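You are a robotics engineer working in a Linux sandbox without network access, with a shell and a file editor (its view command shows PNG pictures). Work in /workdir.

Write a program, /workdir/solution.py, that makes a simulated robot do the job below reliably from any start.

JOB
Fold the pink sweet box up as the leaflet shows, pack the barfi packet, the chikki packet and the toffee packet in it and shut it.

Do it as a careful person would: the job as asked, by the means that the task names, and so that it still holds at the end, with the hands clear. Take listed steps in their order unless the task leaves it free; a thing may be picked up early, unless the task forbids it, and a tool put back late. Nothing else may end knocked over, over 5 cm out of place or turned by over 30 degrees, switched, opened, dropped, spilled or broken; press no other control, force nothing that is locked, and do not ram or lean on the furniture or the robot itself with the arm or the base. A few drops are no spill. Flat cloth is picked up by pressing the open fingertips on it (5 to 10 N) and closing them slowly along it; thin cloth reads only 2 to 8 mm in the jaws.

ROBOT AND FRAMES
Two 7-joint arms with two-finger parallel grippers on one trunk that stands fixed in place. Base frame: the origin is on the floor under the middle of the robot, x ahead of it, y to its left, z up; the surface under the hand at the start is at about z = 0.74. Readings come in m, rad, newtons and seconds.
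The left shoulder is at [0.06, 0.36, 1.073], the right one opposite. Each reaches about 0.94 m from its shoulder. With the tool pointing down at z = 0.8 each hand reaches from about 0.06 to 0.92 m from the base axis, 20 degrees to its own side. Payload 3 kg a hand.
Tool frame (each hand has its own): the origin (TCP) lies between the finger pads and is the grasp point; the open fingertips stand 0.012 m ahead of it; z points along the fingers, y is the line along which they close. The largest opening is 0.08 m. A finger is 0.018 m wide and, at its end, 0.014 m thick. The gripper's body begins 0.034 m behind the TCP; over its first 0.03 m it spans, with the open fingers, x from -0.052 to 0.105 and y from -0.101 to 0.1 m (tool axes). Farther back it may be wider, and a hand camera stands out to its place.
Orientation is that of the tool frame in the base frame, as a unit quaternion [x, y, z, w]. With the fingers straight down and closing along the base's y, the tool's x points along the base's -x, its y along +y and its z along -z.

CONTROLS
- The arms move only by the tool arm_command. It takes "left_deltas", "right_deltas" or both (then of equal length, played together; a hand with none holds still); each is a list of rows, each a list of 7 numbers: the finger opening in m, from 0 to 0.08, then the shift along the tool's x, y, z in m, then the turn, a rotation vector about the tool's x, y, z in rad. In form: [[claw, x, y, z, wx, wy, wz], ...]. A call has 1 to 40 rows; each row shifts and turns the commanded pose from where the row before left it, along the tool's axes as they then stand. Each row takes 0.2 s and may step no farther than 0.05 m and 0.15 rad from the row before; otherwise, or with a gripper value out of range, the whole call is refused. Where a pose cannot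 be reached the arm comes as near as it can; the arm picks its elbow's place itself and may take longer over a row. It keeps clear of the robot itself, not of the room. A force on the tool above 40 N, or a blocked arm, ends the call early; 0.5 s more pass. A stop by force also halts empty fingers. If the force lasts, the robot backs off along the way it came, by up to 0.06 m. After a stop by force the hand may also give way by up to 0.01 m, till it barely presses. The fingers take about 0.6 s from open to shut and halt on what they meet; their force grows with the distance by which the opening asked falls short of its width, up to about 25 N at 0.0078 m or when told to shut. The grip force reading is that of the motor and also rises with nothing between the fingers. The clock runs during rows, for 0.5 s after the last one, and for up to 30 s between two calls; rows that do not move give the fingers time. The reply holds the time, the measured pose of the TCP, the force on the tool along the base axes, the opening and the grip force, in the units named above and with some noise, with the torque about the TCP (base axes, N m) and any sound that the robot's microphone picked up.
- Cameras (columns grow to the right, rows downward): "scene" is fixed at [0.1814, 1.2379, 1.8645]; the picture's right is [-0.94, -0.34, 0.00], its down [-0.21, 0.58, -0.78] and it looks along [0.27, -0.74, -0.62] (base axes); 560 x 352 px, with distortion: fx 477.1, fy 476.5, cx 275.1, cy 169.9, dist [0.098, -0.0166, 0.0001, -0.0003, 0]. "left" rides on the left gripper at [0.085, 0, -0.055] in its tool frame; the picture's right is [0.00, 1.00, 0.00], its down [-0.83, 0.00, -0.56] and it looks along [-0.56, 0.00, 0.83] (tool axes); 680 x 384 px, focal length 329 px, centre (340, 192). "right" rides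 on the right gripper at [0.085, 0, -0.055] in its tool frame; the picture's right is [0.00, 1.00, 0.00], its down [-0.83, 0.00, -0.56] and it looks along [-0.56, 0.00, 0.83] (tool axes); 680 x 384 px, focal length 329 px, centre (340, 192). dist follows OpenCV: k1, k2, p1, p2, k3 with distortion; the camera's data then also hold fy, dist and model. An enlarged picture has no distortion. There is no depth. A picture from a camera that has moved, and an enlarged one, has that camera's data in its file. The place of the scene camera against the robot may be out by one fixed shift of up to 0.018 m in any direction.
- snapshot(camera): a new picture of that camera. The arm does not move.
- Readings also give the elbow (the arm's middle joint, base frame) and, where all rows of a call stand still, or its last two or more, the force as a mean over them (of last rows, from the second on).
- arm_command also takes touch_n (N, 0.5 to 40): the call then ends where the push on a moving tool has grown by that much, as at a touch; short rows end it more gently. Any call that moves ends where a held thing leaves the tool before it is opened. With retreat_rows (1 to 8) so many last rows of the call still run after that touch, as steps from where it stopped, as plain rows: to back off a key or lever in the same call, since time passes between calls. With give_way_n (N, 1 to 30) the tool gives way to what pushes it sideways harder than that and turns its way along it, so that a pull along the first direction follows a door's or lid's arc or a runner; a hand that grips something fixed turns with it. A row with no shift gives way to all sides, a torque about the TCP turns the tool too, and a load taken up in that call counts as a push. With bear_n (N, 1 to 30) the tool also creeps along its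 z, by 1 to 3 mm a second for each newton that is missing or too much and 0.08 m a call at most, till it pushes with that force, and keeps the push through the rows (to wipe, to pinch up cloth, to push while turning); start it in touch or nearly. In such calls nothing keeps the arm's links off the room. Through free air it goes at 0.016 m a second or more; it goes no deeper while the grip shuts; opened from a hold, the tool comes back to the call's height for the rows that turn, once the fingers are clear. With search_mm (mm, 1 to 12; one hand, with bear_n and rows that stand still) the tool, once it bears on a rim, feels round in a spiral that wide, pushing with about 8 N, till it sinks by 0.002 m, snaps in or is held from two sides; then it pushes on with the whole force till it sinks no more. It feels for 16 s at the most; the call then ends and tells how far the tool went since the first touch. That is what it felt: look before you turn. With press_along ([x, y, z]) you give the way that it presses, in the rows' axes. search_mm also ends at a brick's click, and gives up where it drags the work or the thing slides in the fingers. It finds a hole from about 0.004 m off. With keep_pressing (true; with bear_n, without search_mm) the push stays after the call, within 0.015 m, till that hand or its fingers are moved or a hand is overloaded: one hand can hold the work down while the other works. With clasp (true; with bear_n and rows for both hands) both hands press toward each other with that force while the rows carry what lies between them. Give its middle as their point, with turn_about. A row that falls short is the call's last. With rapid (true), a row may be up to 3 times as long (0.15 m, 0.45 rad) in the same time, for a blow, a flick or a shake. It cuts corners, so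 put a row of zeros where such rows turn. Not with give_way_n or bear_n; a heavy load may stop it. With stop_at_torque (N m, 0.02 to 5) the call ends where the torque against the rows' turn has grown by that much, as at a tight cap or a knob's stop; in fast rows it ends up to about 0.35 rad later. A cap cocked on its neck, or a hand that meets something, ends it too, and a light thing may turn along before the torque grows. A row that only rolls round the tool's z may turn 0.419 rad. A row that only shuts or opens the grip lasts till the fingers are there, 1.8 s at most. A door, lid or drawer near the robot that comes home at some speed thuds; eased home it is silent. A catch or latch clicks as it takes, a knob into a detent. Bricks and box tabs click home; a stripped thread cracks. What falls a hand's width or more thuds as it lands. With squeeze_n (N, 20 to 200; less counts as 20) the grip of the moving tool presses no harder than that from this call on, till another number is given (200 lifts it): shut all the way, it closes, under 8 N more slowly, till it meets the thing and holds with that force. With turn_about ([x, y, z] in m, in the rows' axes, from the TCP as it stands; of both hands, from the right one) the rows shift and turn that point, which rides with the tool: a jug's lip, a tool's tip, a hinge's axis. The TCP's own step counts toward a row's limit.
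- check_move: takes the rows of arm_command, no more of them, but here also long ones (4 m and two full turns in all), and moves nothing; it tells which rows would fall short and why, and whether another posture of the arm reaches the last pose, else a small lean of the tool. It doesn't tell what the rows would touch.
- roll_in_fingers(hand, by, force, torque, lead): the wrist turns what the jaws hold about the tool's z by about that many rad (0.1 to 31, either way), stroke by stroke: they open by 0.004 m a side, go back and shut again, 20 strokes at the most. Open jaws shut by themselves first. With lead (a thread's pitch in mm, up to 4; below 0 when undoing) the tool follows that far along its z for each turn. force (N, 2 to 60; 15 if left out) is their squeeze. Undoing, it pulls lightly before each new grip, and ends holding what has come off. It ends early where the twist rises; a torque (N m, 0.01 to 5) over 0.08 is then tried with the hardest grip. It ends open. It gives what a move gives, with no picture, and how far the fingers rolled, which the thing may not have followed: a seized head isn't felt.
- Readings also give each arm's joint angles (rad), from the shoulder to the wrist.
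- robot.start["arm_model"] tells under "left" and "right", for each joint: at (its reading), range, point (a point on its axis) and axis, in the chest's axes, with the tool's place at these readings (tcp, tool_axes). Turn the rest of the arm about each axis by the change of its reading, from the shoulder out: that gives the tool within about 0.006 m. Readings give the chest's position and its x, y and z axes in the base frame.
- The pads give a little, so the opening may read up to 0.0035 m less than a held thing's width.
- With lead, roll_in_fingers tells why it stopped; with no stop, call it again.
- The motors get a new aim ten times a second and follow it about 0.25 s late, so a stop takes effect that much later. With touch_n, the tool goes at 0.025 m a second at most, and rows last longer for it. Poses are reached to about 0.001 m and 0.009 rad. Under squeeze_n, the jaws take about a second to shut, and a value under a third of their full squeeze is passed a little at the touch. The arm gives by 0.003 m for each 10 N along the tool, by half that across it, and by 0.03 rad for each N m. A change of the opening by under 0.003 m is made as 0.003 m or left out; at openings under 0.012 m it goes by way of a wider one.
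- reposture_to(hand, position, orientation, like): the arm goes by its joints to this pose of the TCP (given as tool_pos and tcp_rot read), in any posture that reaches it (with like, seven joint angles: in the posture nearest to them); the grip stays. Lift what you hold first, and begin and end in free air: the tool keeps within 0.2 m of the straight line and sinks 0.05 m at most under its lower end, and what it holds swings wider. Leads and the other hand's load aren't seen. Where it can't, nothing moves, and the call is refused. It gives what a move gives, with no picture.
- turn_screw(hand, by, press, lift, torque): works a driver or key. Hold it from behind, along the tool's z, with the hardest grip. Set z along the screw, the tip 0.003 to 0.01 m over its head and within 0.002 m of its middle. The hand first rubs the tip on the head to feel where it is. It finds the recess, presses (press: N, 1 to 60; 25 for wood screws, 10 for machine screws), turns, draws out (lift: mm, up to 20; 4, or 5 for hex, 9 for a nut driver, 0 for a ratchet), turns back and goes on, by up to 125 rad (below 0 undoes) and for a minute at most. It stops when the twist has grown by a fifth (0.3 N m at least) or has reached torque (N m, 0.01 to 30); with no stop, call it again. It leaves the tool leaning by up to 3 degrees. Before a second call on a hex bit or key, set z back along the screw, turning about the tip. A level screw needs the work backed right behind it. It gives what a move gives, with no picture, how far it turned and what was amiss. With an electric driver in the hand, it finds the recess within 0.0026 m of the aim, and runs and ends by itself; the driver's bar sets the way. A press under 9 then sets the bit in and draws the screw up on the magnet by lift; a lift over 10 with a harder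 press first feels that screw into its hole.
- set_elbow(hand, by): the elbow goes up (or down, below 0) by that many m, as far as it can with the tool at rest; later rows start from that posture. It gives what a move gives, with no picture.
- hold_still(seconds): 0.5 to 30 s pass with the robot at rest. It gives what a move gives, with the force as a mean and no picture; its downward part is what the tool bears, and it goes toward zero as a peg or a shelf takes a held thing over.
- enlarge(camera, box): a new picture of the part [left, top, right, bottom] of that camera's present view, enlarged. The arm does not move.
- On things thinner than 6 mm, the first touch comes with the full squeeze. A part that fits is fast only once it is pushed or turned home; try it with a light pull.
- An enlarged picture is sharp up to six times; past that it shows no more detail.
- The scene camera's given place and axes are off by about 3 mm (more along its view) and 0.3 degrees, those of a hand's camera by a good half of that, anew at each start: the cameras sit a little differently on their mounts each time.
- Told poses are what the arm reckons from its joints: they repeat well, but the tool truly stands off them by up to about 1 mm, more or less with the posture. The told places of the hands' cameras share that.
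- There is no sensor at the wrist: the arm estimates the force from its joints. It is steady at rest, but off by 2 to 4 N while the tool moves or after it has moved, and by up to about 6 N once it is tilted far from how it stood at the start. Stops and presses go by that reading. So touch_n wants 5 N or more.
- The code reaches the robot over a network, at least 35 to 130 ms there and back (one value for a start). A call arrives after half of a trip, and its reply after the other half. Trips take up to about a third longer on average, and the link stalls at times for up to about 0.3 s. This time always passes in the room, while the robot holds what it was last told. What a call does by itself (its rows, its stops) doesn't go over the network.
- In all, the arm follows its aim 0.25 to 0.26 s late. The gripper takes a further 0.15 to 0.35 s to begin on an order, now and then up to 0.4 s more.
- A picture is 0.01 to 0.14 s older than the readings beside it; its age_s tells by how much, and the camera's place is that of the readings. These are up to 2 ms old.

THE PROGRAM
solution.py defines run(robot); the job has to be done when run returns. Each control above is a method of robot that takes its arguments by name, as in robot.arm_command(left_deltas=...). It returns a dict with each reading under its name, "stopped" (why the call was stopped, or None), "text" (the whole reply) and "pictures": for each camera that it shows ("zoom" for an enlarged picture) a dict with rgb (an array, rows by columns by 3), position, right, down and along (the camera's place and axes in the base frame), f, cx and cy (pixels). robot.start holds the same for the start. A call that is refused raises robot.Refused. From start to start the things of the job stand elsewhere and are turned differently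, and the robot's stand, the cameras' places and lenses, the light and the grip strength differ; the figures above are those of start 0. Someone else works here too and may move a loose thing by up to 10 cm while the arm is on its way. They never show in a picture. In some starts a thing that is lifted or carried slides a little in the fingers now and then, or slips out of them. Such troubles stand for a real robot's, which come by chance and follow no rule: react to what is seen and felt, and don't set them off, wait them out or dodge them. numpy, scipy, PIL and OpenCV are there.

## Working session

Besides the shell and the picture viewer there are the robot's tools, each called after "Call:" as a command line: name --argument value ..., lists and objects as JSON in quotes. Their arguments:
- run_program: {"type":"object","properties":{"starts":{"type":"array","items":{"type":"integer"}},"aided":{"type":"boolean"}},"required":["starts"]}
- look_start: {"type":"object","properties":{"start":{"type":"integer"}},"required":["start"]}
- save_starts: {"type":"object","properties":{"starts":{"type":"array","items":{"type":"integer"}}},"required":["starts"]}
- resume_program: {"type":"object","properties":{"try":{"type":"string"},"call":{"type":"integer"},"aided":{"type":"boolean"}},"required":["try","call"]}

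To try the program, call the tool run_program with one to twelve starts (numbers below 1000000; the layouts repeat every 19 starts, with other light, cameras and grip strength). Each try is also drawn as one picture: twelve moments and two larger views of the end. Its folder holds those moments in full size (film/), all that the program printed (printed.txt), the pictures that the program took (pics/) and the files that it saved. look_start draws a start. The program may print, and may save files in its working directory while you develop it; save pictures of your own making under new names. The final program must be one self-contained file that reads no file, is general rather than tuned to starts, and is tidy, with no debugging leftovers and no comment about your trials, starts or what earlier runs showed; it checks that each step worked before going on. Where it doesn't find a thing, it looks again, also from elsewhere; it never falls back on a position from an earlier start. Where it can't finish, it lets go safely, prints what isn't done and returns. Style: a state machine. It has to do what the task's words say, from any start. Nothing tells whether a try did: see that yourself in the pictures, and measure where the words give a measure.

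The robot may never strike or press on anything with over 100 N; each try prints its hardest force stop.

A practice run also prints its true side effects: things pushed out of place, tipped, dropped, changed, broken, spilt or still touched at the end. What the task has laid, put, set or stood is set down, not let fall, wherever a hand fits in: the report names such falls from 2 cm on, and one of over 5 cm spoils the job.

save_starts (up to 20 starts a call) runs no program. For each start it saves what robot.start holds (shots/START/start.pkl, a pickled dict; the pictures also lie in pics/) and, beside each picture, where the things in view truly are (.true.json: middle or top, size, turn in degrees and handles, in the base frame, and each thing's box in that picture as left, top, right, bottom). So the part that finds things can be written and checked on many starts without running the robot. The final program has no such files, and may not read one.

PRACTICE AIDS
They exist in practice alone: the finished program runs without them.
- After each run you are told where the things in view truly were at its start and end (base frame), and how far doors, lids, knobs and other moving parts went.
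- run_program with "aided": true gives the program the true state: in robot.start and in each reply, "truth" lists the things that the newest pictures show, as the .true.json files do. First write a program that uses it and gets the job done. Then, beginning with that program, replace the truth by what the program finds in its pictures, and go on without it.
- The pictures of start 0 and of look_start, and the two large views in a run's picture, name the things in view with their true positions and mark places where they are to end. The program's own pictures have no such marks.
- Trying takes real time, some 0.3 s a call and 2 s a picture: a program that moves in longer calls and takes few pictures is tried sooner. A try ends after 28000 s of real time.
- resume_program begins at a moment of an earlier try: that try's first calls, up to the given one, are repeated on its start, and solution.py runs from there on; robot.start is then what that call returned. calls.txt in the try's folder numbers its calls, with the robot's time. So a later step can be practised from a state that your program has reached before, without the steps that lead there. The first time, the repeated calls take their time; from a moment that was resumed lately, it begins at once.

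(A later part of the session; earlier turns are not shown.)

Call:
run_program --starts '[19,20,23,25,27,29,30,31,33,34,35,36]' --aided true

```text
start 19: the program ran to its end; ended at 800 s after 517 calls; force stops 0; side effects: none; picture: runs/049_start19/film.png
truly, at the start (base frame, m): pink sweet box middle [0.569, 0.142, 0.741], turned -101.0 degrees; barfi packet middle [0.665, -0.184, 0.758], turned 156.0 degrees; pink sweet box inside top [0.573, 0.141, 0.743], turned -101.0 degrees; chikki packet middle [0.631, -0.262, 0.758], turned 156.0 degrees; toffee packet middle [0.596, -0.34, 0.758], turned 156.0 degrees; pink sweet box front wall middle [0.481, 0.158, 0.741], turned to 0.0 degrees (shut 90.0, open 0.0); pink sweet box left front ear middle [0.504, 0.27, 0.741], turned to -0.0 degrees (shut 90.0, open 0.0); pink sweet box left outer wall middle [0.593, 0.269, 0.741], turned to -0.0 degrees (shut 90.0, open 0.0); pink sweet box back wall middle [0.657, 0.125, 0.741], turned to -0.0 degrees (shut 90.0, open 0.0); sweets board middle [0.631, -0.262, 0.745], turned 156.0 degrees; pink sweet box left wall top middle [0.6, 0.307, 0.741], turned to 0.0 degrees (shut 90.0, open 0.0); pink sweet box left back ear middle [0.677, 0.238, 0.741], turned to 0.0 degrees (shut 90.0, open 0.0); pink sweet box right front ear middle [0.461, 0.046, 0.741], turned to -0.0 degrees (shut 90.0, open 0.0); pink sweet box left inner wall middle [0.607, 0.345, 0.741], turned to 0.0 degrees (shut 90.0, open 0.0); pink sweet box right outer wall middle [0.545, 0.015, 0.741], turned to -0.0 degrees (shut 90.0, open 0.0); pink sweet box right back ear middle [0.635, 0.014, 0.741], turned to 0.0 degrees (shut 90.0, open 0.0)
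truly, at the end (base frame, m): pink sweet box middle [0.558, 0.164, 0.741], turned -89.0 degrees; barfi packet middle [0.565, 0.16, 0.751], turned 90.0 degrees; pink sweet box inside top [0.562, 0.164, 0.743], turned -89.0 degrees; chikki packet middle [0.563, 0.164, 0.767], turned 90.0 degrees; toffee packet middle [0.623, -0.296, 0.758], turned 156.0 degrees; pink sweet box left lid wing middle [0.649, 0.247, 0.858], turned to 90.7 degrees (shut 90.0, open 0.0); pink sweet box left wall top middle [0.557, 0.254, 0.813], turned to 89.3 degrees (shut 90.0, open 0.0); pink sweet box left outer wall middle [0.557, 0.257, 0.777], turned to 89.6 degrees (shut 90.0, open 0.0); sweets board middle [0.631, -0.262, 0.745], turned 156.0 degrees; pink sweet box left inner wall middle [0.557, 0.25, 0.778], turned to 90.2 degrees (shut 90.0, open 0.0); pink sweet box tuck flap middle [0.706, 0.166, 0.887], turned to 69.5 degrees (shut 90.0, open 0.0); pink sweet box lid middle [0.661, 0.165, 0.834], turned to -64.8 degrees (shut 90.0, open 0.0); pink sweet box back wall middle [0.612, 0.165, 0.777], turned to 89.0 degrees (shut 90.0, open 0.0); pink sweet box front wall middle [0.503, 0.163, 0.777], turned to 89.1 degrees (shut 90.0, open 0.0); pink sweet box right lid wing middle [0.65, 0.083, 0.858], turned to 90.8 degrees (shut 90.0, open 0.0); pink sweet box right wall top middle [0.559, 0.074, 0.813], turned to 89.5 degrees (shut 90.0, open 0.0)
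truly, parts that move: pink sweet box front wall turns from 90 (shut) to 0 (open) degrees: 0 at the start, 0 to 141.2 on the way, 89.1 at the end; pink sweet box left front ear turns from 90 (shut) to 0 (open) degrees: -0 at the start, -9.7 to 147.2 on the way, 89.5 at the end; pink sweet box left outer wall turns from 90 (shut) to 0 (open) degrees: -0 at the start, -0 to 90.4 on the way, 89.6 at the end; pink sweet box back wall turns from 90 (shut) to 0 (open) degrees: -0 at the start, -0 to 148.2 on the way, 89 at the end; pink sweet box left wall top turns from 90 (shut) to 0 (open) degrees: 0 at the start, 0 to 99 on the way, 89.3 at the end; pink sweet box left back ear turns from 90 (shut) to 0 (open) degrees: 0 at the start, -27.8 to 147.9 on the way, 89.5 at the end; pink sweet box right front ear turns from 90 (shut) to 0 (open) degrees: -0 at the start, -9.7 to 148.4 on the way, 89.5 at the end; pink sweet box left inner wall turns from 90 (shut) to 0 (open) degrees: 0 at the start, 0 to 109.4 on the way, 90.2 at the end
pack the toffee packet: a move was stopped: stopped in row 12 (right hand): the arm was blocked (hand on something outside); the commanded pose is now the measured one
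pack the toffee packet: a move was stopped: stopped in row 4 (right hand): the arm was blocked; the commanded pose is now the measured one
pack the toffee packet: a move was stopped: stopped in row 2 (right hand): the arm was blocked; the commanded pose is now the measured one
pack the toffee packet: a move was stopped: stopped in row 2 (right hand): the arm was blocked (hand on something outside); the commanded pose is now the measured one
pack the toffee packet: a move was stopped: stopped in row 2 (right hand): the arm was blocked; the commanded pose is now the measured one
pack the toffee packet: a move was stopped: stopped in row 2 (right hand): the arm was blocked; the commanded pose is now the measured one
pack the toffee packet: a move was stopped: stopped in row 2 (right hand): the arm was blocked; the commanded pose is now the measured one
pack the toffee packet: a move was stopped: stopped in row 2 (right hand): the arm was blocked; the commanded pose is now the measured one
pack the toffee packet: a move was stopped: stopped in row 2 (right hand): the arm was blocked; the commanded pose is now the measured one
pack the toffee packet: a move was stopped: stopped in row 2 (right hand): the arm was blocked; the commanded pose is now the measured one
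Not done: pack the toffee packet and what follows.
pack the toffee packet: a move was stopped: stopped in row 2 (right hand): the arm was blocked; the commanded pose is now the measured one

start 20: the program ran to its end; ended at 914 s after 607 calls; force stops 0; side effects: none; picture: runs/049_start20/film.png
truly, at the start (base frame, m): pink sweet box middle [0.513, 0.113, 0.741], turned -117.0 degrees; barfi packet middle [0.475, -0.241, 0.758], turned -129.0 degrees; pink sweet box inside top [0.517, 0.112, 0.743], turned -117.0 degrees; chikki packet middle [0.541, -0.295, 0.758], turned -129.0 degrees; toffee packet middle [0.607, -0.348, 0.758], turned -129.0 degrees; sweets board middle [0.541, -0.295, 0.745], turned -129.0 degrees; pink sweet box back wall middle [0.593, 0.073, 0.741], turned to -0.0 degrees (shut 90.0, open 0.0); pink sweet box left back ear middle [0.643, 0.175, 0.741], turned to 0.0 degrees (shut 90.0, open 0.0); pink sweet box left outer wall middle [0.572, 0.228, 0.741], turned to -0.0 degrees (shut 90.0, open 0.0); pink sweet box left wall top middle [0.589, 0.263, 0.741], turned to 0.0 degrees (shut 90.0, open 0.0); pink sweet box lid middle [0.671, 0.033, 0.741], turned to -0.0 degrees (shut 90.0, open 0.0); pink sweet box left lid wing middle [0.72, 0.13, 0.741], turned to 0.0 degrees (shut 90.0, open 0.0); pink sweet box front wall middle [0.434, 0.154, 0.741], turned to 0.0 degrees (shut 90.0, open 0.0); pink sweet box left front ear middle [0.486, 0.255, 0.741], turned to -0.0 degrees (shut 90.0, open 0.0); pink sweet box right back ear middle [0.54, -0.028, 0.741], turned to 0.0 degrees (shut 90.0, open 0.0); pink sweet box left inner wall middle [0.606, 0.297, 0.741], turned to 0.0 degrees (shut 90.0, open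 0.0)
truly, at the end (base frame, m): pink sweet box middle [0.552, 0.167, 0.741], turned -90.0 degrees; barfi packet middle [0.561, 0.164, 0.751], turned 89.0 degrees; pink sweet box inside top [0.556, 0.167, 0.743], turned -90.0 degrees; chikki packet middle [0.558, 0.167, 0.767], turned 90.0 degrees; toffee packet middle [0.54, 0.015, 0.748], turned 92.0 degrees; pink sweet box left lid wing middle [0.642, 0.249, 0.859], turned to 90.5 degrees (shut 90.0, open 0.0); pink sweet box left wall top middle [0.552, 0.257, 0.813], turned to 90.1 degrees (shut 90.0, open 0.0); pink sweet box left outer wall middle [0.552, 0.26, 0.777], turned to 89.6 degrees (shut 90.0, open 0.0); pink sweet box left inner wall middle [0.552, 0.253, 0.778], turned to 89.4 degrees (shut 90.0, open 0.0); pink sweet box right lid wing middle [0.644, 0.086, 0.859], turned to 91.8 degrees (shut 90.0, open 0.0); pink sweet box right wall top middle [0.553, 0.077, 0.813], turned to 88.7 degrees (shut 90.0, open 0.0); pink sweet box tuck flap middle [0.699, 0.168, 0.89], turned to 70.0 degrees (shut 90.0, open 0.0); pink sweet box lid middle [0.655, 0.168, 0.835], turned to -63.4 degrees (shut 90.0, open 0.0); pink sweet box right outer wall middle [0.553, 0.073, 0.777], turned to 89.6 degrees (shut 90.0, open 0.0); pink sweet box right front ear middle [0.523, 0.077, 0.776], turned to 89.5 degrees (shut 90.0, open 0.0); pink sweet box right inner wall middle [0.553, 0.08, 0.778], turned to 90.7 degrees (shut 90.0, open 0.0)
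truly, parts that move: pink sweet box back wall turns from 90 (shut) to 0 (open) degrees: -0 at the start, -0 to 148 on the way, 89 at the end; pink sweet box left back ear turns from 90 (shut) to 0 (open) degrees: 0 at the start, -27.8 to 148.4 on the way, 89.5 at the end; pink sweet box left outer wall turns from 90 (shut) to 0 (open) degrees: -0 at the start, -0 to 90.4 on the way, 89.6 at the end; pink sweet box left wall top turns from 90 (shut) to 0 (open) degrees: 0 at the start, 0 to 99.2 on the way, 90.1 at the end; pink sweet box lid turns from 90 (shut) to 0 (open) degrees: -0 at the start, -106.3 to 9.2 on the way, -63.4 at the end; pink sweet box left lid wing turns from 90 (shut) to 0 (open) degrees: 0 at the start, -1.3 to 153.9 on the way, 90.5 at the end; pink sweet box front wall turns from 90 (shut) to 0 (open) degrees: 0 at the start, 0 to 141 on the way, 89.2 at the end; pink sweet box left front ear turns from 90 (shut) to 0 (open) degrees: -0 at the start, -9.5 to 147.2 on the way, 89.5 at the end
pack the toffee packet: a move was stopped: stopped in row 6 (right hand): the held thing left the tool; the commanded pose is now the measured one
pack the toffee packet: a move was stopped: stopped in row 9 (right hand): the arm was blocked (upper arm on something outside); the commanded pose is now the measured one
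pack the toffee packet: a move was stopped: stopped in row 5 (right hand): the arm was blocked; the commanded pose is now the measured one
pack the toffee packet: a move was stopped: stopped in row 6 (right hand): the arm was blocked; the commanded pose is now the measured one
pack the toffee packet: a move was stopped: stopped in row 3 (right hand): the arm was blocked; the commanded pose is now the measured one
pack the toffee packet: a move was stopped: stopped in row 2 (right hand): the arm was blocked; the commanded pose is now the measured one
pack the toffee packet: a move was stopped: stopped in row 4 (right hand): the arm was blocked; the commanded pose is now the measured one
pack the toffee packet: a move was stopped: stopped in row 6 (right hand): the arm was blocked; the commanded pose is now the measured one
pack the toffee packet: a move was stopped: stopped in row 2 (right hand): the arm was blocked; the commanded pose is now the measured one
Not done: pack the toffee packet and what follows.

start 23: the program ran to its end; ended at 898 s after 531 calls; force stops 0; side effects: none; picture: runs/049_start23/film.png
truly, at the start (base frame, m): pink sweet box middle [0.425, 0.073, 0.741], turned -80.0 degrees; barfi packet middle [0.611, -0.385, 0.758], turned 11.0 degrees; pink sweet box inside top [0.429, 0.074, 0.743], turned -80.0 degrees; chikki packet middle [0.595, -0.302, 0.758], turned 11.0 degrees; toffee packet middle [0.579, -0.218, 0.758], turned 11.0 degrees; pink sweet box back wall middle [0.513, 0.089, 0.741], turned to -0.0 degrees (shut 90.0, open 0.0); pink sweet box right back ear middle [0.532, -0.023, 0.741], turned to 0.0 degrees (shut 90.0, open 0.0); pink sweet box right outer wall middle [0.448, -0.054, 0.741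], turned to -0.0 degrees (shut 90.0, open 0.0); pink sweet box lid middle [0.6, 0.104, 0.741], turned to -0.0 degrees (shut 90.0, open 0.0); pink sweet box right wall top middle [0.454, -0.092, 0.741], turned to 0.0 degrees (shut 90.0, open 0.0); pink sweet box right lid wing middle [0.618, -0.002, 0.741], turned to 0.0 degrees (shut 90.0, open 0.0); pink sweet box front wall middle [0.337, 0.058, 0.741], turned to 0.0 degrees (shut 90.0, open 0.0); pink sweet box left back ear middle [0.492, 0.201, 0.741], turned to 0.0 degrees (shut 90.0, open 0.0); pink sweet box right front ear middle [0.358, -0.054, 0.741], turned to -0.0 degrees (shut 90.0, open 0.0); pink sweet box right inner wall middle [0.461, -0.13, 0.741], turned to 0.0 degrees (shut 90.0, open 0.0); pink sweet box left outer wall middle [0.402, 0.2, 0.741], turned to -0.0 degrees (shut 90.0, open 0.0)
truly, at the end (base frame, m): pink sweet box right wall top middle [0.53, 0.075, 0.813], turned to 90.0 degrees (shut 90.0, open 0.0); pink sweet box left wall top middle [0.52, 0.255, 0.813], turned to 89.4 degrees (shut 90.0, open 0.0); pink sweet box right lid wing middle [0.531, 0.084, 0.784], turned to 90.5 degrees (shut 90.0, open 0.0); pink sweet box right outer wall middle [0.53, 0.072, 0.777], turned to 89.6 degrees (shut 90.0, open 0.0); pink sweet box left lid wing middle [0.522, 0.247, 0.784], turned to 90.2 degrees (shut 90.0, open 0.0); pink sweet box left outer wall middle [0.52, 0.259, 0.777], turned to 89.6 degrees (shut 90.0, open 0.0); pink sweet box right inner wall middle [0.53, 0.079, 0.778], turned to 89.4 degrees (shut 90.0, open 0.0); pink sweet box left inner wall middle [0.52, 0.251, 0.778], turned to 90.0 degrees (shut 90.0, open 0.0); pink sweet box lid middle [0.525, 0.165, 0.811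], turned to 91.0 degrees (shut 90.0, open 0.0); pink sweet box back wall middle [0.578, 0.168, 0.777], turned to 91.0 degrees (shut 90.0, open 0.0); pink sweet box tuck flap middle [0.474, 0.162, 0.777], turned to 88.6 degrees (shut 90.0, open 0.0); pink sweet box front wall middle [0.471, 0.162, 0.777], turned to 89.3 degrees (shut 90.0, open 0.0); sweet box leaflet middle [0.84, 0.086, 0.873], turned -91.0 degrees; sweets board middle [0.595, -0.302, 0.745], turned 11.0 degrees
truly, parts that move: pink sweet box back wall turns from 90 (shut) to 0 (open) degrees: -0 at the start, -0 to 148.5 on the way, 91 at the end; pink sweet box right back ear turns from 90 (shut) to 0 (open) degrees: 0 at the start, -28.7 to 147.5 on the way, 89.5 at the end; pink sweet box right outer wall turns from 90 (shut) to 0 (open) degrees: -0 at the start, -0.2 to 90.4 on the way, 89.6 at the end; pink sweet box lid turns from 90 (shut) to 0 (open) degrees: -0 at the start, -107 to 91 on the way, 91 at the end; pink sweet box right wall top turns from 90 (shut) to 0 (open) degrees: 0 at the start, -0.3 to 99.3 on the way, 90 at the end; pink sweet box right lid wing turns from 90 (shut) to 0 (open) degrees: 0 at the start, -1.5 to 153.9 on the way, 90.5 at the end; pink sweet box front wall turns from 90 (shut) to 0 (open) degrees: 0 at the start, 0 to 141.6 on the way, 89.3 at the end; pink sweet box left back ear turns from 90 (shut) to 0 (open) degrees: 0 at the start, -28.7 to 144.1 on the way, 89.5 at the end
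The box is packed and shut.

start 25: the program ran to its end; ended at 885 s after 530 calls; force stops 0; side effects: none; picture: runs/049_start25/film.png
truly, at the start (base frame, m): pink sweet box middle [0.612, 0.23, 0.741], turned -43.0 degrees; barfi packet middle [0.692, -0.379, 0.758], turned 15.0 degrees; pink sweet box inside top [0.615, 0.233, 0.743], turned -43.0 degrees; chikki packet middle [0.67, -0.297, 0.758], turned 15.0 degrees; toffee packet middle [0.648, -0.215, 0.758], turned 15.0 degrees; pink sweet box front wall middle [0.551, 0.165, 0.741], turned to 0.0 degrees (shut 90.0, open 0.0); sweets board middle [0.67, -0.297, 0.745], turned 15.0 degrees; pink sweet box right front ear middle [0.635, 0.088, 0.741], turned to -0.0 degrees (shut 90.0, open 0.0); pink sweet box left front ear middle [0.469, 0.244, 0.741], turned to -0.0 degrees (shut 90.0, open 0.0); pink sweet box right outer wall middle [0.706, 0.141, 0.741], turned to -0.0 degrees (shut 90.0, open 0.0); pink sweet box left outer wall middle [0.519, 0.319, 0.741], turned to -0.0 degrees (shut 90.0, open 0.0); pink sweet box back wall middle [0.674, 0.295, 0.741], turned to -0.0 degrees (shut 90.0, open 0.0); pink sweet box right wall top middle [0.734, 0.114, 0.741], turned to 0.0 degrees (shut 90.0, open 0.0); pink sweet box right back ear middle [0.756, 0.216, 0.741], turned to 0.0 degrees (shut 90.0, open 0.0); pink sweet box left wall top middle [0.491, 0.345, 0.741], turned to 0.0 degrees (shut 90.0, open 0.0); pink sweet box left back ear middle [0.59, 0.372, 0.741], turned to 0.0 degrees (shut 90.0, open 0.0)
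truly, at the end (base frame, m): pink sweet box right wall top middle [0.55, 0.073, 0.813], turned to 89.8 degrees (shut 90.0, open 0.0); pink sweet box left wall top middle [0.537, 0.253, 0.813], turned to 89.4 degrees (shut 90.0, open 0.0); pink sweet box right lid wing middle [0.55, 0.081, 0.785], turned to 89.2 degrees (shut 90.0, open 0.0); pink sweet box left lid wing middle [0.539, 0.245, 0.785], turned to 89.9 degrees (shut 90.0, open 0.0); pink sweet box right outer wall middle [0.55, 0.07, 0.777], turned to 89.6 degrees (shut 90.0, open 0.0); pink sweet box left outer wall middle [0.537, 0.257, 0.777], turned to 89.6 degrees (shut 90.0, open 0.0); pink sweet box right inner wall middle [0.549, 0.077, 0.778], turned to 89.6 degrees (shut 90.0, open 0.0); pink sweet box left inner wall middle [0.538, 0.25, 0.778], turned to 90.1 degrees (shut 90.0, open 0.0); pink sweet box lid middle [0.544, 0.163, 0.811], turned to 90.2 degrees (shut 90.0, open 0.0); pink sweet box back wall middle [0.597, 0.167, 0.777], turned to 91.0 degrees (shut 90.0, open 0.0); pink sweet box tuck flap middle [0.492, 0.16, 0.778], turned to 89.5 degrees (shut 90.0, open 0.0); pink sweet box front wall middle [0.489, 0.16, 0.777], turned to 89.3 degrees (shut 90.0, open 0.0); sweets board middle [0.67, -0.297, 0.745], turned 15.0 degrees; sweet box leaflet middle [0.97, 0.044, 0.873], turned -105.0 degrees
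truly, parts that move: pink sweet box front wall turns from 90 (shut) to 0 (open) degrees: 0 at the start, 0 to 141.1 on the way, 89.3 at the end; pink sweet box right front ear turns from 90 (shut) to 0 (open) degrees: -0 at the start, -9.6 to 147.1 on the way, 89.5 at the end; pink sweet box left front ear turns from 90 (shut) to 0 (open) degrees: -0 at the start, -9.6 to 148.2 on the way, 89.5 at the end; pink sweet box right outer wall turns from 90 (shut) to 0 (open) degrees: -0 at the start, -0.2 to 90.4 on the way, 89.6 at the end; pink sweet box left outer wall turns from 90 (shut) to 0 (open) degrees: -0 at the start, -0 to 90.4 on the way, 89.6 at the end; pink sweet box back wall turns from 90 (shut) to 0 (open) degrees: -0 at the start, -0 to 147.9 on the way, 91 at the end; pink sweet box right wall top turns from 90 (shut) to 0 (open) degrees: 0 at the start, -0.3 to 99.4 on the way, 89.8 at the end; pink sweet box right back ear turns from 90 (shut) to 0 (open) degrees: 0 at the start, -27.8 to 145.6 on the way, 89.5 at the end
The box is packed and shut.

start 27: the program ran to its end; ended at 955 s after 547 calls; force stops 0; side effects: none; picture: runs/049_start27/film.png
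truly, at the start (base frame, m): pink sweet box middle [0.537, -0.013, 0.741], turned -97.0 degrees; barfi packet middle [0.653, -0.377, 0.758], turned -83.0 degrees; pink sweet box inside top [0.541, -0.014, 0.743], turned -97.0 degrees; chikki packet middle [0.738, -0.366, 0.758], turned -83.0 degrees; toffee packet middle [0.822, -0.355, 0.758], turned -83.0 degrees; pink sweet box front wall middle [0.448, -0.003, 0.741], turned to -0.0 degrees (shut 90.0, open 0.0); pink sweet box left front ear middle [0.463, 0.11, 0.741], turned to -0.0 degrees (shut 90.0, open 0.0); pink sweet box right inner wall middle [0.513, -0.218, 0.741], turned to 0.0 degrees (shut 90.0, open 0.0); pink sweet box right wall top middle [0.517, -0.18, 0.741], turned to 0.0 degrees (shut 90.0, open 0.0); pink sweet box left outer wall middle [0.552, 0.115, 0.741], turned to -0.0 degrees (shut 90.0, open 0.0); pink sweet box right front ear middle [0.436, -0.116, 0.741], turned to -0.0 degrees (shut 90.0, open 0.0); pink sweet box left wall top middle [0.556, 0.154, 0.741], turned to 0.0 degrees (shut 90.0, open 0.0); pink sweet box right outer wall middle [0.522, -0.141, 0.741], turned to -0.0 degrees (shut 90.0, open 0.0); pink sweet box left inner wall middle [0.561, 0.191, 0.741], turned to 0.0 degrees (shut 90.0, open 0.0); pink sweet box back wall middle [0.626, -0.024, 0.741], turned to -0.0 degrees (shut 90.0, open 0.0); pink sweet box left back ear middle [0.638, 0.09, 0.741], turned to 0.0 degrees (shut 90.0, open 0.0)
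truly, at the end (base frame, m): pink sweet box middle [0.565, 0.178, 0.741], turned -81.0 degrees; barfi packet middle [0.573, 0.174, 0.751], turned -82.0 degrees; pink sweet box inside top [0.568, 0.179, 0.743], turned -81.0 degrees; chikki packet middle [0.548, 0.001, 0.748], turned -89.0 degrees; toffee packet middle [0.822, -0.355, 0.758], turned -83.0 degrees; pink sweet box left lid wing middle [0.642, 0.274, 0.857], turned to 90.4 degrees (shut 90.0, open 0.0); pink sweet box right wall top middle [0.579, 0.089, 0.813], turned to 89.6 degrees (shut 90.0, open 0.0); pink sweet box left wall top middle [0.55, 0.267, 0.813], turned to 89.8 degrees (shut 90.0, open 0.0); pink sweet box right lid wing middle [0.669, 0.112, 0.857], turned to 90.1 degrees (shut 90.0, open 0.0); pink sweet box right outer wall middle [0.58, 0.086, 0.777], turned to 89.6 degrees (shut 90.0, open 0.0); pink sweet box left back ear middle [0.58, 0.272, 0.776], turned to 89.5 degrees (shut 90.0, open 0.0); pink sweet box right front ear middle [0.55, 0.084, 0.776], turned to 89.5 degrees (shut 90.0, open 0.0); pink sweet box left outer wall middle [0.549, 0.27, 0.777], turned to 89.6 degrees (shut 90.0, open 0.0); pink sweet box right inner wall middle [0.579, 0.093, 0.778], turned to 89.8 degrees (shut 90.0, open 0.0); pink sweet box left inner wall middle [0.55, 0.263, 0.778], turned to 89.6 degrees (shut 90.0, open 0.0); pink sweet box right back ear middle [0.609, 0.094, 0.776], turned to 89.5 degrees (shut 90.0, open 0.0)
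truly, parts that move: pink sweet box front wall turns from 90 (shut) to 0 (open) degrees: -0 at the start, -0 to 140.9 on the way, 90 at the end; pink sweet box left front ear turns from 90 (shut) to 0 (open) degrees: -0 at the start, -9.1 to 147.9 on the way, 89.5 at the end; pink sweet box right inner wall turns from 90 (shut) to 0 (open) degrees: 0 at the start, 0 to 102.7 on the way, 89.8 at the end; pink sweet box right wall top turns from 90 (shut) to 0 (open) degrees: 0 at the start, -0.3 to 99.3 on the way, 89.6 at the end; pink sweet box left outer wall turns from 90 (shut) to 0 (open) degrees: -0 at the start, -0 to 90.4 on the way, 89.6 at the end; pink sweet box right front ear turns from 90 (shut) to 0 (open) degrees: -0 at the start, -9.1 to 147.3 on the way, 89.5 at the end; pink sweet box left wall top turns from 90 (shut) to 0 (open) degrees: 0 at the start, 0 to 99 on the way, 89.8 at the end; pink sweet box right outer wall turns from 90 (shut) to 0 (open) degrees: -0 at the start, -0.2 to 90.4 on the way, 89.6 at the end
pack the barfi packet: a move was stopped: stopped in row 4 (right hand): the held thing left the tool; the commanded pose is now the measured one
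pack the chikki packet: a move was stopped: stopped in row 5 (right hand): the held thing left the tool; the commanded pose is now the measured one
Not done: pack the chikki packet and what follows.

start 29: the program ran to its end; ended at 905 s after 559 calls; force stops 0; side effects: none; picture: runs/049_start29/film.png
truly, at the start (base frame, m): pink sweet box middle [0.525, 0.171, 0.741], turned -88.0 degrees; barfi packet middle [0.546, -0.349, 0.758], turned -38.0 degrees; pink sweet box inside top [0.529, 0.172, 0.743], turned -88.0 degrees; chikki packet middle [0.598, -0.281, 0.758], turned -38.0 degrees; toffee packet middle [0.65, -0.214, 0.758], turned -38.0 degrees; pink sweet box left back ear middle [0.609, 0.288, 0.741], turned to 0.0 degrees (shut 90.0, open 0.0); pink sweet box back wall middle [0.614, 0.175, 0.741], turned to -0.0 degrees (shut 90.0, open 0.0); pink sweet box left lid wing middle [0.698, 0.286, 0.741], turned to 0.0 degrees (shut 90.0, open 0.0); pink sweet box left outer wall middle [0.52, 0.3, 0.741], turned to -0.0 degrees (shut 90.0, open 0.0); pink sweet box lid middle [0.702, 0.178, 0.741], turned to -0.0 degrees (shut 90.0, open 0.0); sweets board middle [0.598, -0.281, 0.745], turned -38.0 degrees; pink sweet box left wall top middle [0.519, 0.339, 0.741], turned to 0.0 degrees (shut 90.0, open 0.0); pink sweet box left inner wall middle [0.517, 0.377, 0.741], turned to 0.0 degrees (shut 90.0, open 0.0); pink sweet box tuck flap middle [0.786, 0.18, 0.741], turned to -0.0 degrees (shut 90.0, open 0.0); pink sweet box left front ear middle [0.433, 0.282, 0.741], turned to -0.0 degrees (shut 90.0, open 0.0); pink sweet box right back ear middle [0.617, 0.061, 0.741], turned to 0.0 degrees (shut 90.0, open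 0.0)
truly, at the end (base frame, m): pink sweet box right wall top middle [0.551, 0.072, 0.813], turned to 89.1 degrees (shut 90.0, open 0.0); pink sweet box left wall top middle [0.539, 0.252, 0.813], turned to 89.2 degrees (shut 90.0, open 0.0); pink sweet box right lid wing middle [0.552, 0.08, 0.784], turned to 90.4 degrees (shut 90.0, open 0.0); pink sweet box right outer wall middle [0.551, 0.069, 0.777], turned to 89.6 degrees (shut 90.0, open 0.0); pink sweet box left lid wing middle [0.541, 0.244, 0.784], turned to 89.9 degrees (shut 90.0, open 0.0); pink sweet box left outer wall middle [0.539, 0.255, 0.777], turned to 89.6 degrees (shut 90.0, open 0.0); pink sweet box right inner wall middle [0.55, 0.076, 0.778], turned to 90.3 degrees (shut 90.0, open 0.0); pink sweet box left inner wall middle [0.54, 0.248, 0.778], turned to 90.2 degrees (shut 90.0, open 0.0); pink sweet box lid middle [0.545, 0.162, 0.811], turned to 90.9 degrees (shut 90.0, open 0.0); pink sweet box back wall middle [0.598, 0.165, 0.777], turned to 91.0 degrees (shut 90.0, open 0.0); pink sweet box tuck flap middle [0.494, 0.159, 0.777], turned to 88.8 degrees (shut 90.0, open 0.0); pink sweet box front wall middle [0.491, 0.159, 0.777], turned to 89.3 degrees (shut 90.0, open 0.0); sweets board middle [0.598, -0.281, 0.745], turned -38.0 degrees; sweet box leaflet middle [0.945, 0.022, 0.873], turned -90.0 degrees
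truly, parts that move: pink sweet box left back ear turns from 90 (shut) to 0 (open) degrees: 0 at the start, -28.4 to 145.8 on the way, 89.5 at the end; pink sweet box back wall turns from 90 (shut) to 0 (open) degrees: -0 at the start, -0 to 148.5 on the way, 91 at the end; pink sweet box left lid wing turns from 90 (shut) to 0 (open) degrees: 0 at the start, -1.5 to 153 on the way, 89.9 at the end; pink sweet box left outer wall turns from 90 (shut) to 0 (open) degrees: -0 at the start, -0 to 90.3 on the way, 89.6 at the end; pink sweet box lid turns from 90 (shut) to 0 (open) degrees: -0 at the start, -106.6 to 90.9 on the way, 90.9 at the end; pink sweet box left wall top turns from 90 (shut) to 0 (open) degrees: 0 at the start, 0 to 99.1 on the way, 89.2 at the end; pink sweet box left inner wall turns from 90 (shut) to 0 (open) degrees: 0 at the start, 0 to 109.7 on the way, 90.2 at the end; pink sweet box tuck flap turns from 90 (shut) to 0 (open) degrees: -0 at the start, -3 to 129.5 on the way, 88.8 at the end
The box is packed and shut.

start 30: the program ran to its end; ended at 910 s after 541 calls; force stops 0; side effects: none; picture: runs/049_start30/film.png
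truly, at the start (base frame, m): pink sweet box middle [0.427, 0.113, 0.741], turned -72.0 degrees; barfi packet middle [0.688, -0.272, 0.758], turned 96.0 degrees; pink sweet box inside top [0.431, 0.114, 0.743], turned -72.0 degrees; chikki packet middle [0.603, -0.281, 0.758], turned 96.0 degrees; toffee packet middle [0.519, -0.29, 0.758], turned 96.0 degrees; pink sweet box back wall middle [0.512, 0.141, 0.741], turned to -0.0 degrees (shut 90.0, open 0.0); pink sweet box right back ear middle [0.547, 0.033, 0.741], turned to 0.0 degrees (shut 90.0, open 0.0); pink sweet box lid middle [0.595, 0.169, 0.741], turned to -0.0 degrees (shut 90.0, open 0.0); pink sweet box right outer wall middle [0.468, -0.01, 0.741], turned to -0.0 degrees (shut 90.0, open 0.0); pink sweet box right lid wing middle [0.629, 0.066, 0.741], turned to 0.0 degrees (shut 90.0, open 0.0); sweets board middle [0.603, -0.281, 0.745], turned 96.0 degrees; pink sweet box right wall top middle [0.48, -0.046, 0.741], turned to 0.0 degrees (shut 90.0, open 0.0); pink sweet box left back ear middle [0.474, 0.249, 0.741], turned to 0.0 degrees (shut 90.0, open 0.0); pink sweet box front wall middle [0.342, 0.084, 0.741], turned to 0.0 degrees (shut 90.0, open 0.0); pink sweet box right inner wall middle [0.492, -0.083, 0.741], turned to 0.0 degrees (shut 90.0, open 0.0); pink sweet box right front ear middle [0.379, -0.023, 0.741], turned to -0.0 degrees (shut 90.0, open 0.0)
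truly, at the end (base frame, m): pink sweet box right wall top middle [0.539, 0.071, 0.813], turned to 88.8 degrees (shut 90.0, open 0.0); pink sweet box left wall top middle [0.531, 0.251, 0.813], turned to 89.4 degrees (shut 90.0, open 0.0); pink sweet box right lid wing middle [0.54, 0.079, 0.785], turned to 90.5 degrees (shut 90.0, open 0.0); pink sweet box right outer wall middle [0.539, 0.067, 0.777], turned to 89.6 degrees (shut 90.0, open 0.0); pink sweet box left lid wing middle [0.532, 0.243, 0.785], turned to 90.1 degrees (shut 90.0, open 0.0); pink sweet box left outer wall middle [0.53, 0.254, 0.777], turned to 89.6 degrees (shut 90.0, open 0.0); pink sweet box right inner wall middle [0.539, 0.075, 0.778], turned to 90.6 degrees (shut 90.0, open 0.0); pink sweet box left inner wall middle [0.531, 0.247, 0.778], turned to 90.0 degrees (shut 90.0, open 0.0); pink sweet box lid middle [0.535, 0.161, 0.811], turned to 90.2 degrees (shut 90.0, open 0.0); pink sweet box back wall middle [0.588, 0.163, 0.777], turned to 91.0 degrees (shut 90.0, open 0.0); pink sweet box tuck flap middle [0.483, 0.158, 0.778], turned to 89.5 degrees (shut 90.0, open 0.0); pink sweet box front wall middle [0.48, 0.158, 0.777], turned to 89.3 degrees (shut 90.0, open 0.0); sweets board middle [0.603, -0.281, 0.745], turned 96.0 degrees; sweet box leaflet middle [0.844, 0.064, 0.873], turned -105.0 degrees
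truly, parts that move: pink sweet box back wall turns from 90 (shut) to 0 (open) degrees: -0 at the start, -0 to 147.1 on the way, 91 at the end; pink sweet box right back ear turns from 90 (shut) to 0 (open) degrees: 0 at the start, -25.4 to 146.7 on the way, 89.5 at the end; pink sweet box lid turns from 90 (shut) to 0 (open) degrees: -0 at the start, -105.6 to 90.2 on the way, 90.2 at the end; pink sweet box right outer wall turns from 90 (shut) to 0 (open) degrees: -0 at the start, -0.2 to 90.4 on the way, 89.6 at the end; pink sweet box right lid wing turns from 90 (shut) to 0 (open) degrees: 0 at the start, -1.6 to 154.1 on the way, 90.5 at the end; pink sweet box right wall top turns from 90 (shut) to 0 (open) degrees: 0 at the start, -0.3 to 99.3 on the way, 88.8 at the end; pink sweet box left back ear turns from 90 (shut) to 0 (open) degrees: 0 at the start, -25.4 to 147.8 on the way, 89.5 at the end; pink sweet box front wall turns from 90 (shut) to 0 (open) degrees: 0 at the start, 0 to 141 on the way, 89.3 at the end
The box is packed and shut.

start 31: the program ran to its end; ended at 931 s after 558 calls; force stops 0; side effects: none; picture: runs/049_start31/film.png
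truly, at the start (base frame, m): pink sweet box middle [0.421, 0.148, 0.741], turned -83.0 degrees; barfi packet middle [0.682, -0.28, 0.758], turned 98.0 degrees; pink sweet box inside top [0.425, 0.148, 0.743], turned -83.0 degrees; chikki packet middle [0.598, -0.291, 0.758], turned 98.0 degrees; toffee packet middle [0.513, -0.302, 0.758], turned 98.0 degrees; sweets board middle [0.598, -0.291, 0.745], turned 98.0 degrees; pink sweet box back wall middle [0.51, 0.159, 0.741], turned to -0.0 degrees (shut 90.0, open 0.0); pink sweet box right inner wall middle [0.447, -0.057, 0.741], turned to 0.0 degrees (shut 90.0, open 0.0); pink sweet box lid middle [0.597, 0.17, 0.741], turned to -0.0 degrees (shut 90.0, open 0.0); pink sweet box right back ear middle [0.523, 0.046, 0.741], turned to 0.0 degrees (shut 90.0, open 0.0); pink sweet box right lid wing middle [0.61, 0.063, 0.741], turned to 0.0 degrees (shut 90.0, open 0.0); pink sweet box right outer wall middle [0.437, 0.02, 0.741], turned to -0.0 degrees (shut 90.0, open 0.0); pink sweet box left back ear middle [0.494, 0.272, 0.741], turned to 0.0 degrees (shut 90.0, open 0.0); pink sweet box right wall top middle [0.442, -0.019, 0.741], turned to 0.0 degrees (shut 90.0, open 0.0); pink sweet box left lid wing middle [0.583, 0.277, 0.741], turned to 0.0 degrees (shut 90.0, open 0.0); pink sweet box tuck flap middle [0.681, 0.181, 0.741], turned to -0.0 degrees (shut 90.0, open 0.0)
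truly, at the end (base frame, m): pink sweet box right wall top middle [0.561, 0.076, 0.813], turned to 89.7 degrees (shut 90.0, open 0.0); pink sweet box left wall top middle [0.552, 0.257, 0.813], turned to 89.3 degrees (shut 90.0, open 0.0); pink sweet box right lid wing middle [0.562, 0.084, 0.785], turned to 89.4 degrees (shut 90.0, open 0.0); pink sweet box right outer wall middle [0.561, 0.073, 0.777], turned to 89.6 degrees (shut 90.0, open 0.0); pink sweet box left lid wing middle [0.554, 0.248, 0.785], turned to 90.7 degrees (shut 90.0, open 0.0); pink sweet box left outer wall middle [0.552, 0.26, 0.777], turned to 89.6 degrees (shut 90.0, open 0.0); pink sweet box right inner wall middle [0.561, 0.08, 0.778], turned to 89.8 degrees (shut 90.0, open 0.0); pink sweet box left inner wall middle [0.552, 0.253, 0.778], turned to 90.2 degrees (shut 90.0, open 0.0); pink sweet box lid middle [0.557, 0.167, 0.811], turned to 90.4 degrees (shut 90.0, open 0.0); pink sweet box back wall middle [0.61, 0.169, 0.777], turned to 91.0 degrees (shut 90.0, open 0.0); pink sweet box tuck flap middle [0.505, 0.164, 0.778], turned to 89.2 degrees (shut 90.0, open 0.0); pink sweet box front wall middle [0.502, 0.164, 0.777], turned to 89.3 degrees (shut 90.0, open 0.0); sweets board middle [0.598, -0.291, 0.745], turned 98.0 degrees; sweet box leaflet middle [0.894, 0.102, 0.873], turned -93.0 degrees
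truly, parts that move: pink sweet box back wall turns from 90 (shut) to 0 (open) degrees: -0 at the start, -0 to 148.3 on the way, 91 at the end; pink sweet box right inner wall turns from 90 (shut) to 0 (open) degrees: 0 at the start, 0 to 101.8 on the way, 89.8 at the end; pink sweet box lid turns from 90 (shut) to 0 (open) degrees: -0 at the start, -105.4 to 90.4 on the way, 90.4 at the end; pink sweet box right back ear turns from 90 (shut) to 0 (open) degrees: 0 at the start, -27.8 to 146.7 on the way, 89.5 at the end; pink sweet box right lid wing turns from 90 (shut) to 0 (open) degrees: 0 at the start, -1.5 to 155.6 on the way, 89.4 at the end; pink sweet box right outer wall turns from 90 (shut) to 0 (open) degrees: -0 at the start, -0.1 to 90.4 on the way, 89.6 at the end; pink sweet box left back ear turns from 90 (shut) to 0 (open) degrees: 0 at the start, -27.8 to 148 on the way, 89.5 at the end; pink sweet box right wall top turns from 90 (shut) to 0 (open) degrees: 0 at the start, -0.3 to 99.4 on the way, 89.7 at the end
pack the chikki packet: the fingers had no room beside the chikki packet
The box is packed and shut.

start 33: the program ran to its end; ended at 1009 s after 654 calls; force stops 0; side effects: none; picture: runs/049_start33/film.png
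truly, at the start (base frame, m): pink sweet box middle [0.603, 0.183, 0.741], turned -89.0 degrees; barfi packet middle [0.72, -0.184, 0.758], turned 156.0 degrees; pink sweet box inside top [0.607, 0.183, 0.743], turned -89.0 degrees; chikki packet middle [0.685, -0.261, 0.758], turned 156.0 degrees; toffee packet middle [0.65, -0.338, 0.758], turned 156.0 degrees; pink sweet box left outer wall middle [0.6, 0.312, 0.741], turned to -0.0 degrees (shut 90.0, open 0.0); pink sweet box left back ear middle [0.688, 0.299, 0.741], turned to 0.0 degrees (shut 90.0, open 0.0); pink sweet box back wall middle [0.692, 0.185, 0.741], turned to -0.0 degrees (shut 90.0, open 0.0); pink sweet box left front ear middle [0.512, 0.295, 0.741], turned to -0.0 degrees (shut 90.0, open 0.0); pink sweet box left wall top middle [0.599, 0.351, 0.741], turned to 0.0 degrees (shut 90.0, open 0.0); pink sweet box front wall middle [0.514, 0.181, 0.741], turned to 0.0 degrees (shut 90.0, open 0.0); pink sweet box left inner wall middle [0.598, 0.389, 0.741], turned to 0.0 degrees (shut 90.0, open 0.0); pink sweet box left lid wing middle [0.777, 0.296, 0.741], turned to 0.0 degrees (shut 90.0, open 0.0); pink sweet box lid middle [0.78, 0.187, 0.741], turned to -0.0 degrees (shut 90.0, open 0.0); pink sweet box right outer wall middle [0.606, 0.054, 0.741], turned to -0.0 degrees (shut 90.0, open 0.0); pink sweet box right back ear middle [0.694, 0.071, 0.741], turned to 0.0 degrees (shut 90.0, open 0.0)
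truly, at the end (base frame, m): pink sweet box left wall top middle [0.543, 0.253, 0.813], turned to 89.4 degrees (shut 90.0, open 0.0); pink sweet box right wall top middle [0.553, 0.073, 0.813], turned to 88.8 degrees (shut 90.0, open 0.0); pink sweet box left lid wing middle [0.545, 0.244, 0.785], turned to 91.2 degrees (shut 90.0, open 0.0); pink sweet box right lid wing middle [0.554, 0.081, 0.785], turned to 89.2 degrees (shut 90.0, open 0.0); pink sweet box left outer wall middle [0.543, 0.256, 0.777], turned to 89.6 degrees (shut 90.0, open 0.0); pink sweet box right outer wall middle [0.553, 0.069, 0.777], turned to 89.6 degrees (shut 90.0, open 0.0); pink sweet box left inner wall middle [0.543, 0.249, 0.778], turned to 90.0 degrees (shut 90.0, open 0.0); pink sweet box right inner wall middle [0.553, 0.077, 0.778], turned to 90.6 degrees (shut 90.0, open 0.0); pink sweet box lid middle [0.548, 0.163, 0.811], turned to 90.5 degrees (shut 90.0, open 0.0); pink sweet box back wall middle [0.601, 0.166, 0.777], turned to 91.0 degrees (shut 90.0, open 0.0); pink sweet box tuck flap middle [0.497, 0.16, 0.778], turned to 89.2 degrees (shut 90.0, open 0.0); pink sweet box front wall middle [0.494, 0.16, 0.777], turned to 89.3 degrees (shut 90.0, open 0.0); sweets board middle [0.685, -0.261, 0.745], turned 156.0 degrees; sweet box leaflet middle [0.974, 0.008, 0.873], turned -100.0 degrees
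truly, parts that move: pink sweet box left outer wall turns from 90 (shut) to 0 (open) degrees: -0 at the start, -0 to 90.4 on the way, 89.6 at the end; pink sweet box left back ear turns from 90 (shut) to 0 (open) degrees: 0 at the start, -27.8 to 149.9 on the way, 89.5 at the end; pink sweet box back wall turns from 90 (shut) to 0 (open) degrees: -0 at the start, -0 to 147.8 on the way, 91 at the end; pink sweet box left front ear turns from 90 (shut) to 0 (open) degrees: -0 at the start, -7.4 to 149.1 on the way, 89.5 at the end; pink sweet box left wall top turns from 90 (shut) to 0 (open) degrees: 0 at the start, 0 to 99.2 on the way, 89.4 at the end; pink sweet box front wall turns from 90 (shut) to 0 (open) degrees: 0 at the start, 0 to 140.1 on the way, 89.3 at the end; pink sweet box left inner wall turns from 90 (shut) to 0 (open) degrees: 0 at the start, 0 to 110.9 on the way, 90 at the end; pink sweet box left lid wing turns from 90 (shut) to 0 (open) degrees: 0 at the start, -1.2 to 155 on the way, 91.2 at the end
The box is packed and shut.

start 34: the program ran to its end; ended at 866 s after 515 calls; force stops 0; side effects: none; picture: runs/049_start34/film.png
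truly, at the start (base frame, m): pink sweet box middle [0.467, 0.102, 0.741], turned -76.0 degrees; barfi packet middle [0.707, -0.167, 0.758], turned 177.0 degrees; pink sweet box inside top [0.471, 0.103, 0.743], turned -76.0 degrees; chikki packet middle [0.702, -0.252, 0.758], turned 177.0 degrees; toffee packet middle [0.698, -0.337, 0.758], turned 177.0 degrees; pink sweet box lid middle [0.639, 0.145, 0.741], turned to -0.0 degrees (shut 90.0, open 0.0); pink sweet box back wall middle [0.554, 0.124, 0.741], turned to -0.0 degrees (shut 90.0, open 0.0); sweets board middle [0.702, -0.252, 0.745], turned 177.0 degrees; pink sweet box left lid wing middle [0.613, 0.25, 0.741], turned to 0.0 degrees (shut 90.0, open 0.0); pink sweet box left back ear middle [0.525, 0.234, 0.741], turned to 0.0 degrees (shut 90.0, open 0.0); pink sweet box tuck flap middle [0.721, 0.165, 0.741], turned to -0.0 degrees (shut 90.0, open 0.0); pink sweet box right lid wing middle [0.665, 0.04, 0.741], turned to 0.0 degrees (shut 90.0, open 0.0); pink sweet box right back ear middle [0.58, 0.013, 0.741], turned to 0.0 degrees (shut 90.0, open 0.0); pink sweet box left outer wall middle [0.436, 0.227, 0.741], turned to -0.0 degrees (shut 90.0, open 0.0); pink sweet box right outer wall middle [0.498, -0.023, 0.741], turned to -0.0 degrees (shut 90.0, open 0.0); pink sweet box right inner wall middle [0.517, -0.098, 0.741], turned to 0.0 degrees (shut 90.0, open 0.0)
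truly, at the end (base frame, m): pink sweet box middle [0.557, 0.166, 0.741], turned -89.0 degrees; barfi packet middle [0.707, -0.167, 0.758], turned 177.0 degrees; pink sweet box inside top [0.561, 0.166, 0.743], turned -89.0 degrees; chikki packet middle [0.702, -0.252, 0.758], turned 177.0 degrees; toffee packet middle [0.698, -0.337, 0.758], turned 177.0 degrees; pink sweet box right lid wing middle [0.649, 0.085, 0.856], turned to 91.1 degrees (shut 90.0, open 0.0); pink sweet box left lid wing middle [0.647, 0.249, 0.856], turned to 90.0 degrees (shut 90.0, open 0.0); pink sweet box right wall top middle [0.558, 0.075, 0.813], turned to 89.8 degrees (shut 90.0, open 0.0); pink sweet box left wall top middle [0.556, 0.256, 0.813], turned to 89.1 degrees (shut 90.0, open 0.0); pink sweet box right outer wall middle [0.558, 0.072, 0.777], turned to 89.6 degrees (shut 90.0, open 0.0); pink sweet box left outer wall middle [0.556, 0.259, 0.777], turned to 89.6 degrees (shut 90.0, open 0.0); pink sweet box right inner wall middle [0.558, 0.079, 0.778], turned to 89.6 degrees (shut 90.0, open 0.0); pink sweet box right back ear middle [0.587, 0.076, 0.775], turned to 89.5 degrees (shut 90.0, open 0.0); pink sweet box left inner wall middle [0.556, 0.252, 0.778], turned to 90.3 degrees (shut 90.0, open 0.0); pink sweet box left back ear middle [0.585, 0.256, 0.775], turned to 89.5 degrees (shut 90.0, open 0.0); pink sweet box left front ear middle [0.526, 0.255, 0.776], turned to 89.5 degrees (shut 90.0, open 0.0)
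truly, parts that move: pink sweet box lid turns from 90 (shut) to 0 (open) degrees: -0 at the start, -109.4 to 9 on the way, -68.8 at the end; pink sweet box back wall turns from 90 (shut) to 0 (open) degrees: -0 at the start, -0 to 148.1 on the way, 90.7 at the end; pink sweet box left lid wing turns from 90 (shut) to 0 (open) degrees: 0 at the start, -1.5 to 152.9 on the way, 90 at the end; pink sweet box left back ear turns from 90 (shut) to 0 (open) degrees: 0 at the start, -27.8 to 148.5 on the way, 89.5 at the end; pink sweet box tuck flap turns from 90 (shut) to 0 (open) degrees: -0 at the start, -2 to 134.7 on the way, 77.6 at the end; pink sweet box right lid wing turns from 90 (shut) to 0 (open) degrees: 0 at the start, -1.6 to 154.8 on the way, 91.1 at the end; pink sweet box right back ear turns from 90 (shut) to 0 (open) degrees: 0 at the start, -27.8 to 148.1 on the way, 89.5 at the end; pink sweet box left outer wall turns from 90 (shut) to 0 (open) degrees: -0 at the start, -0 to 90.3 on the way, 89.6 at the end
Not done: fold the flap and what follows.

start 35: the program ran to its end; ended at 945 s after 560 calls; force stops 0; side effects: none; picture: runs/049_start35/film.png
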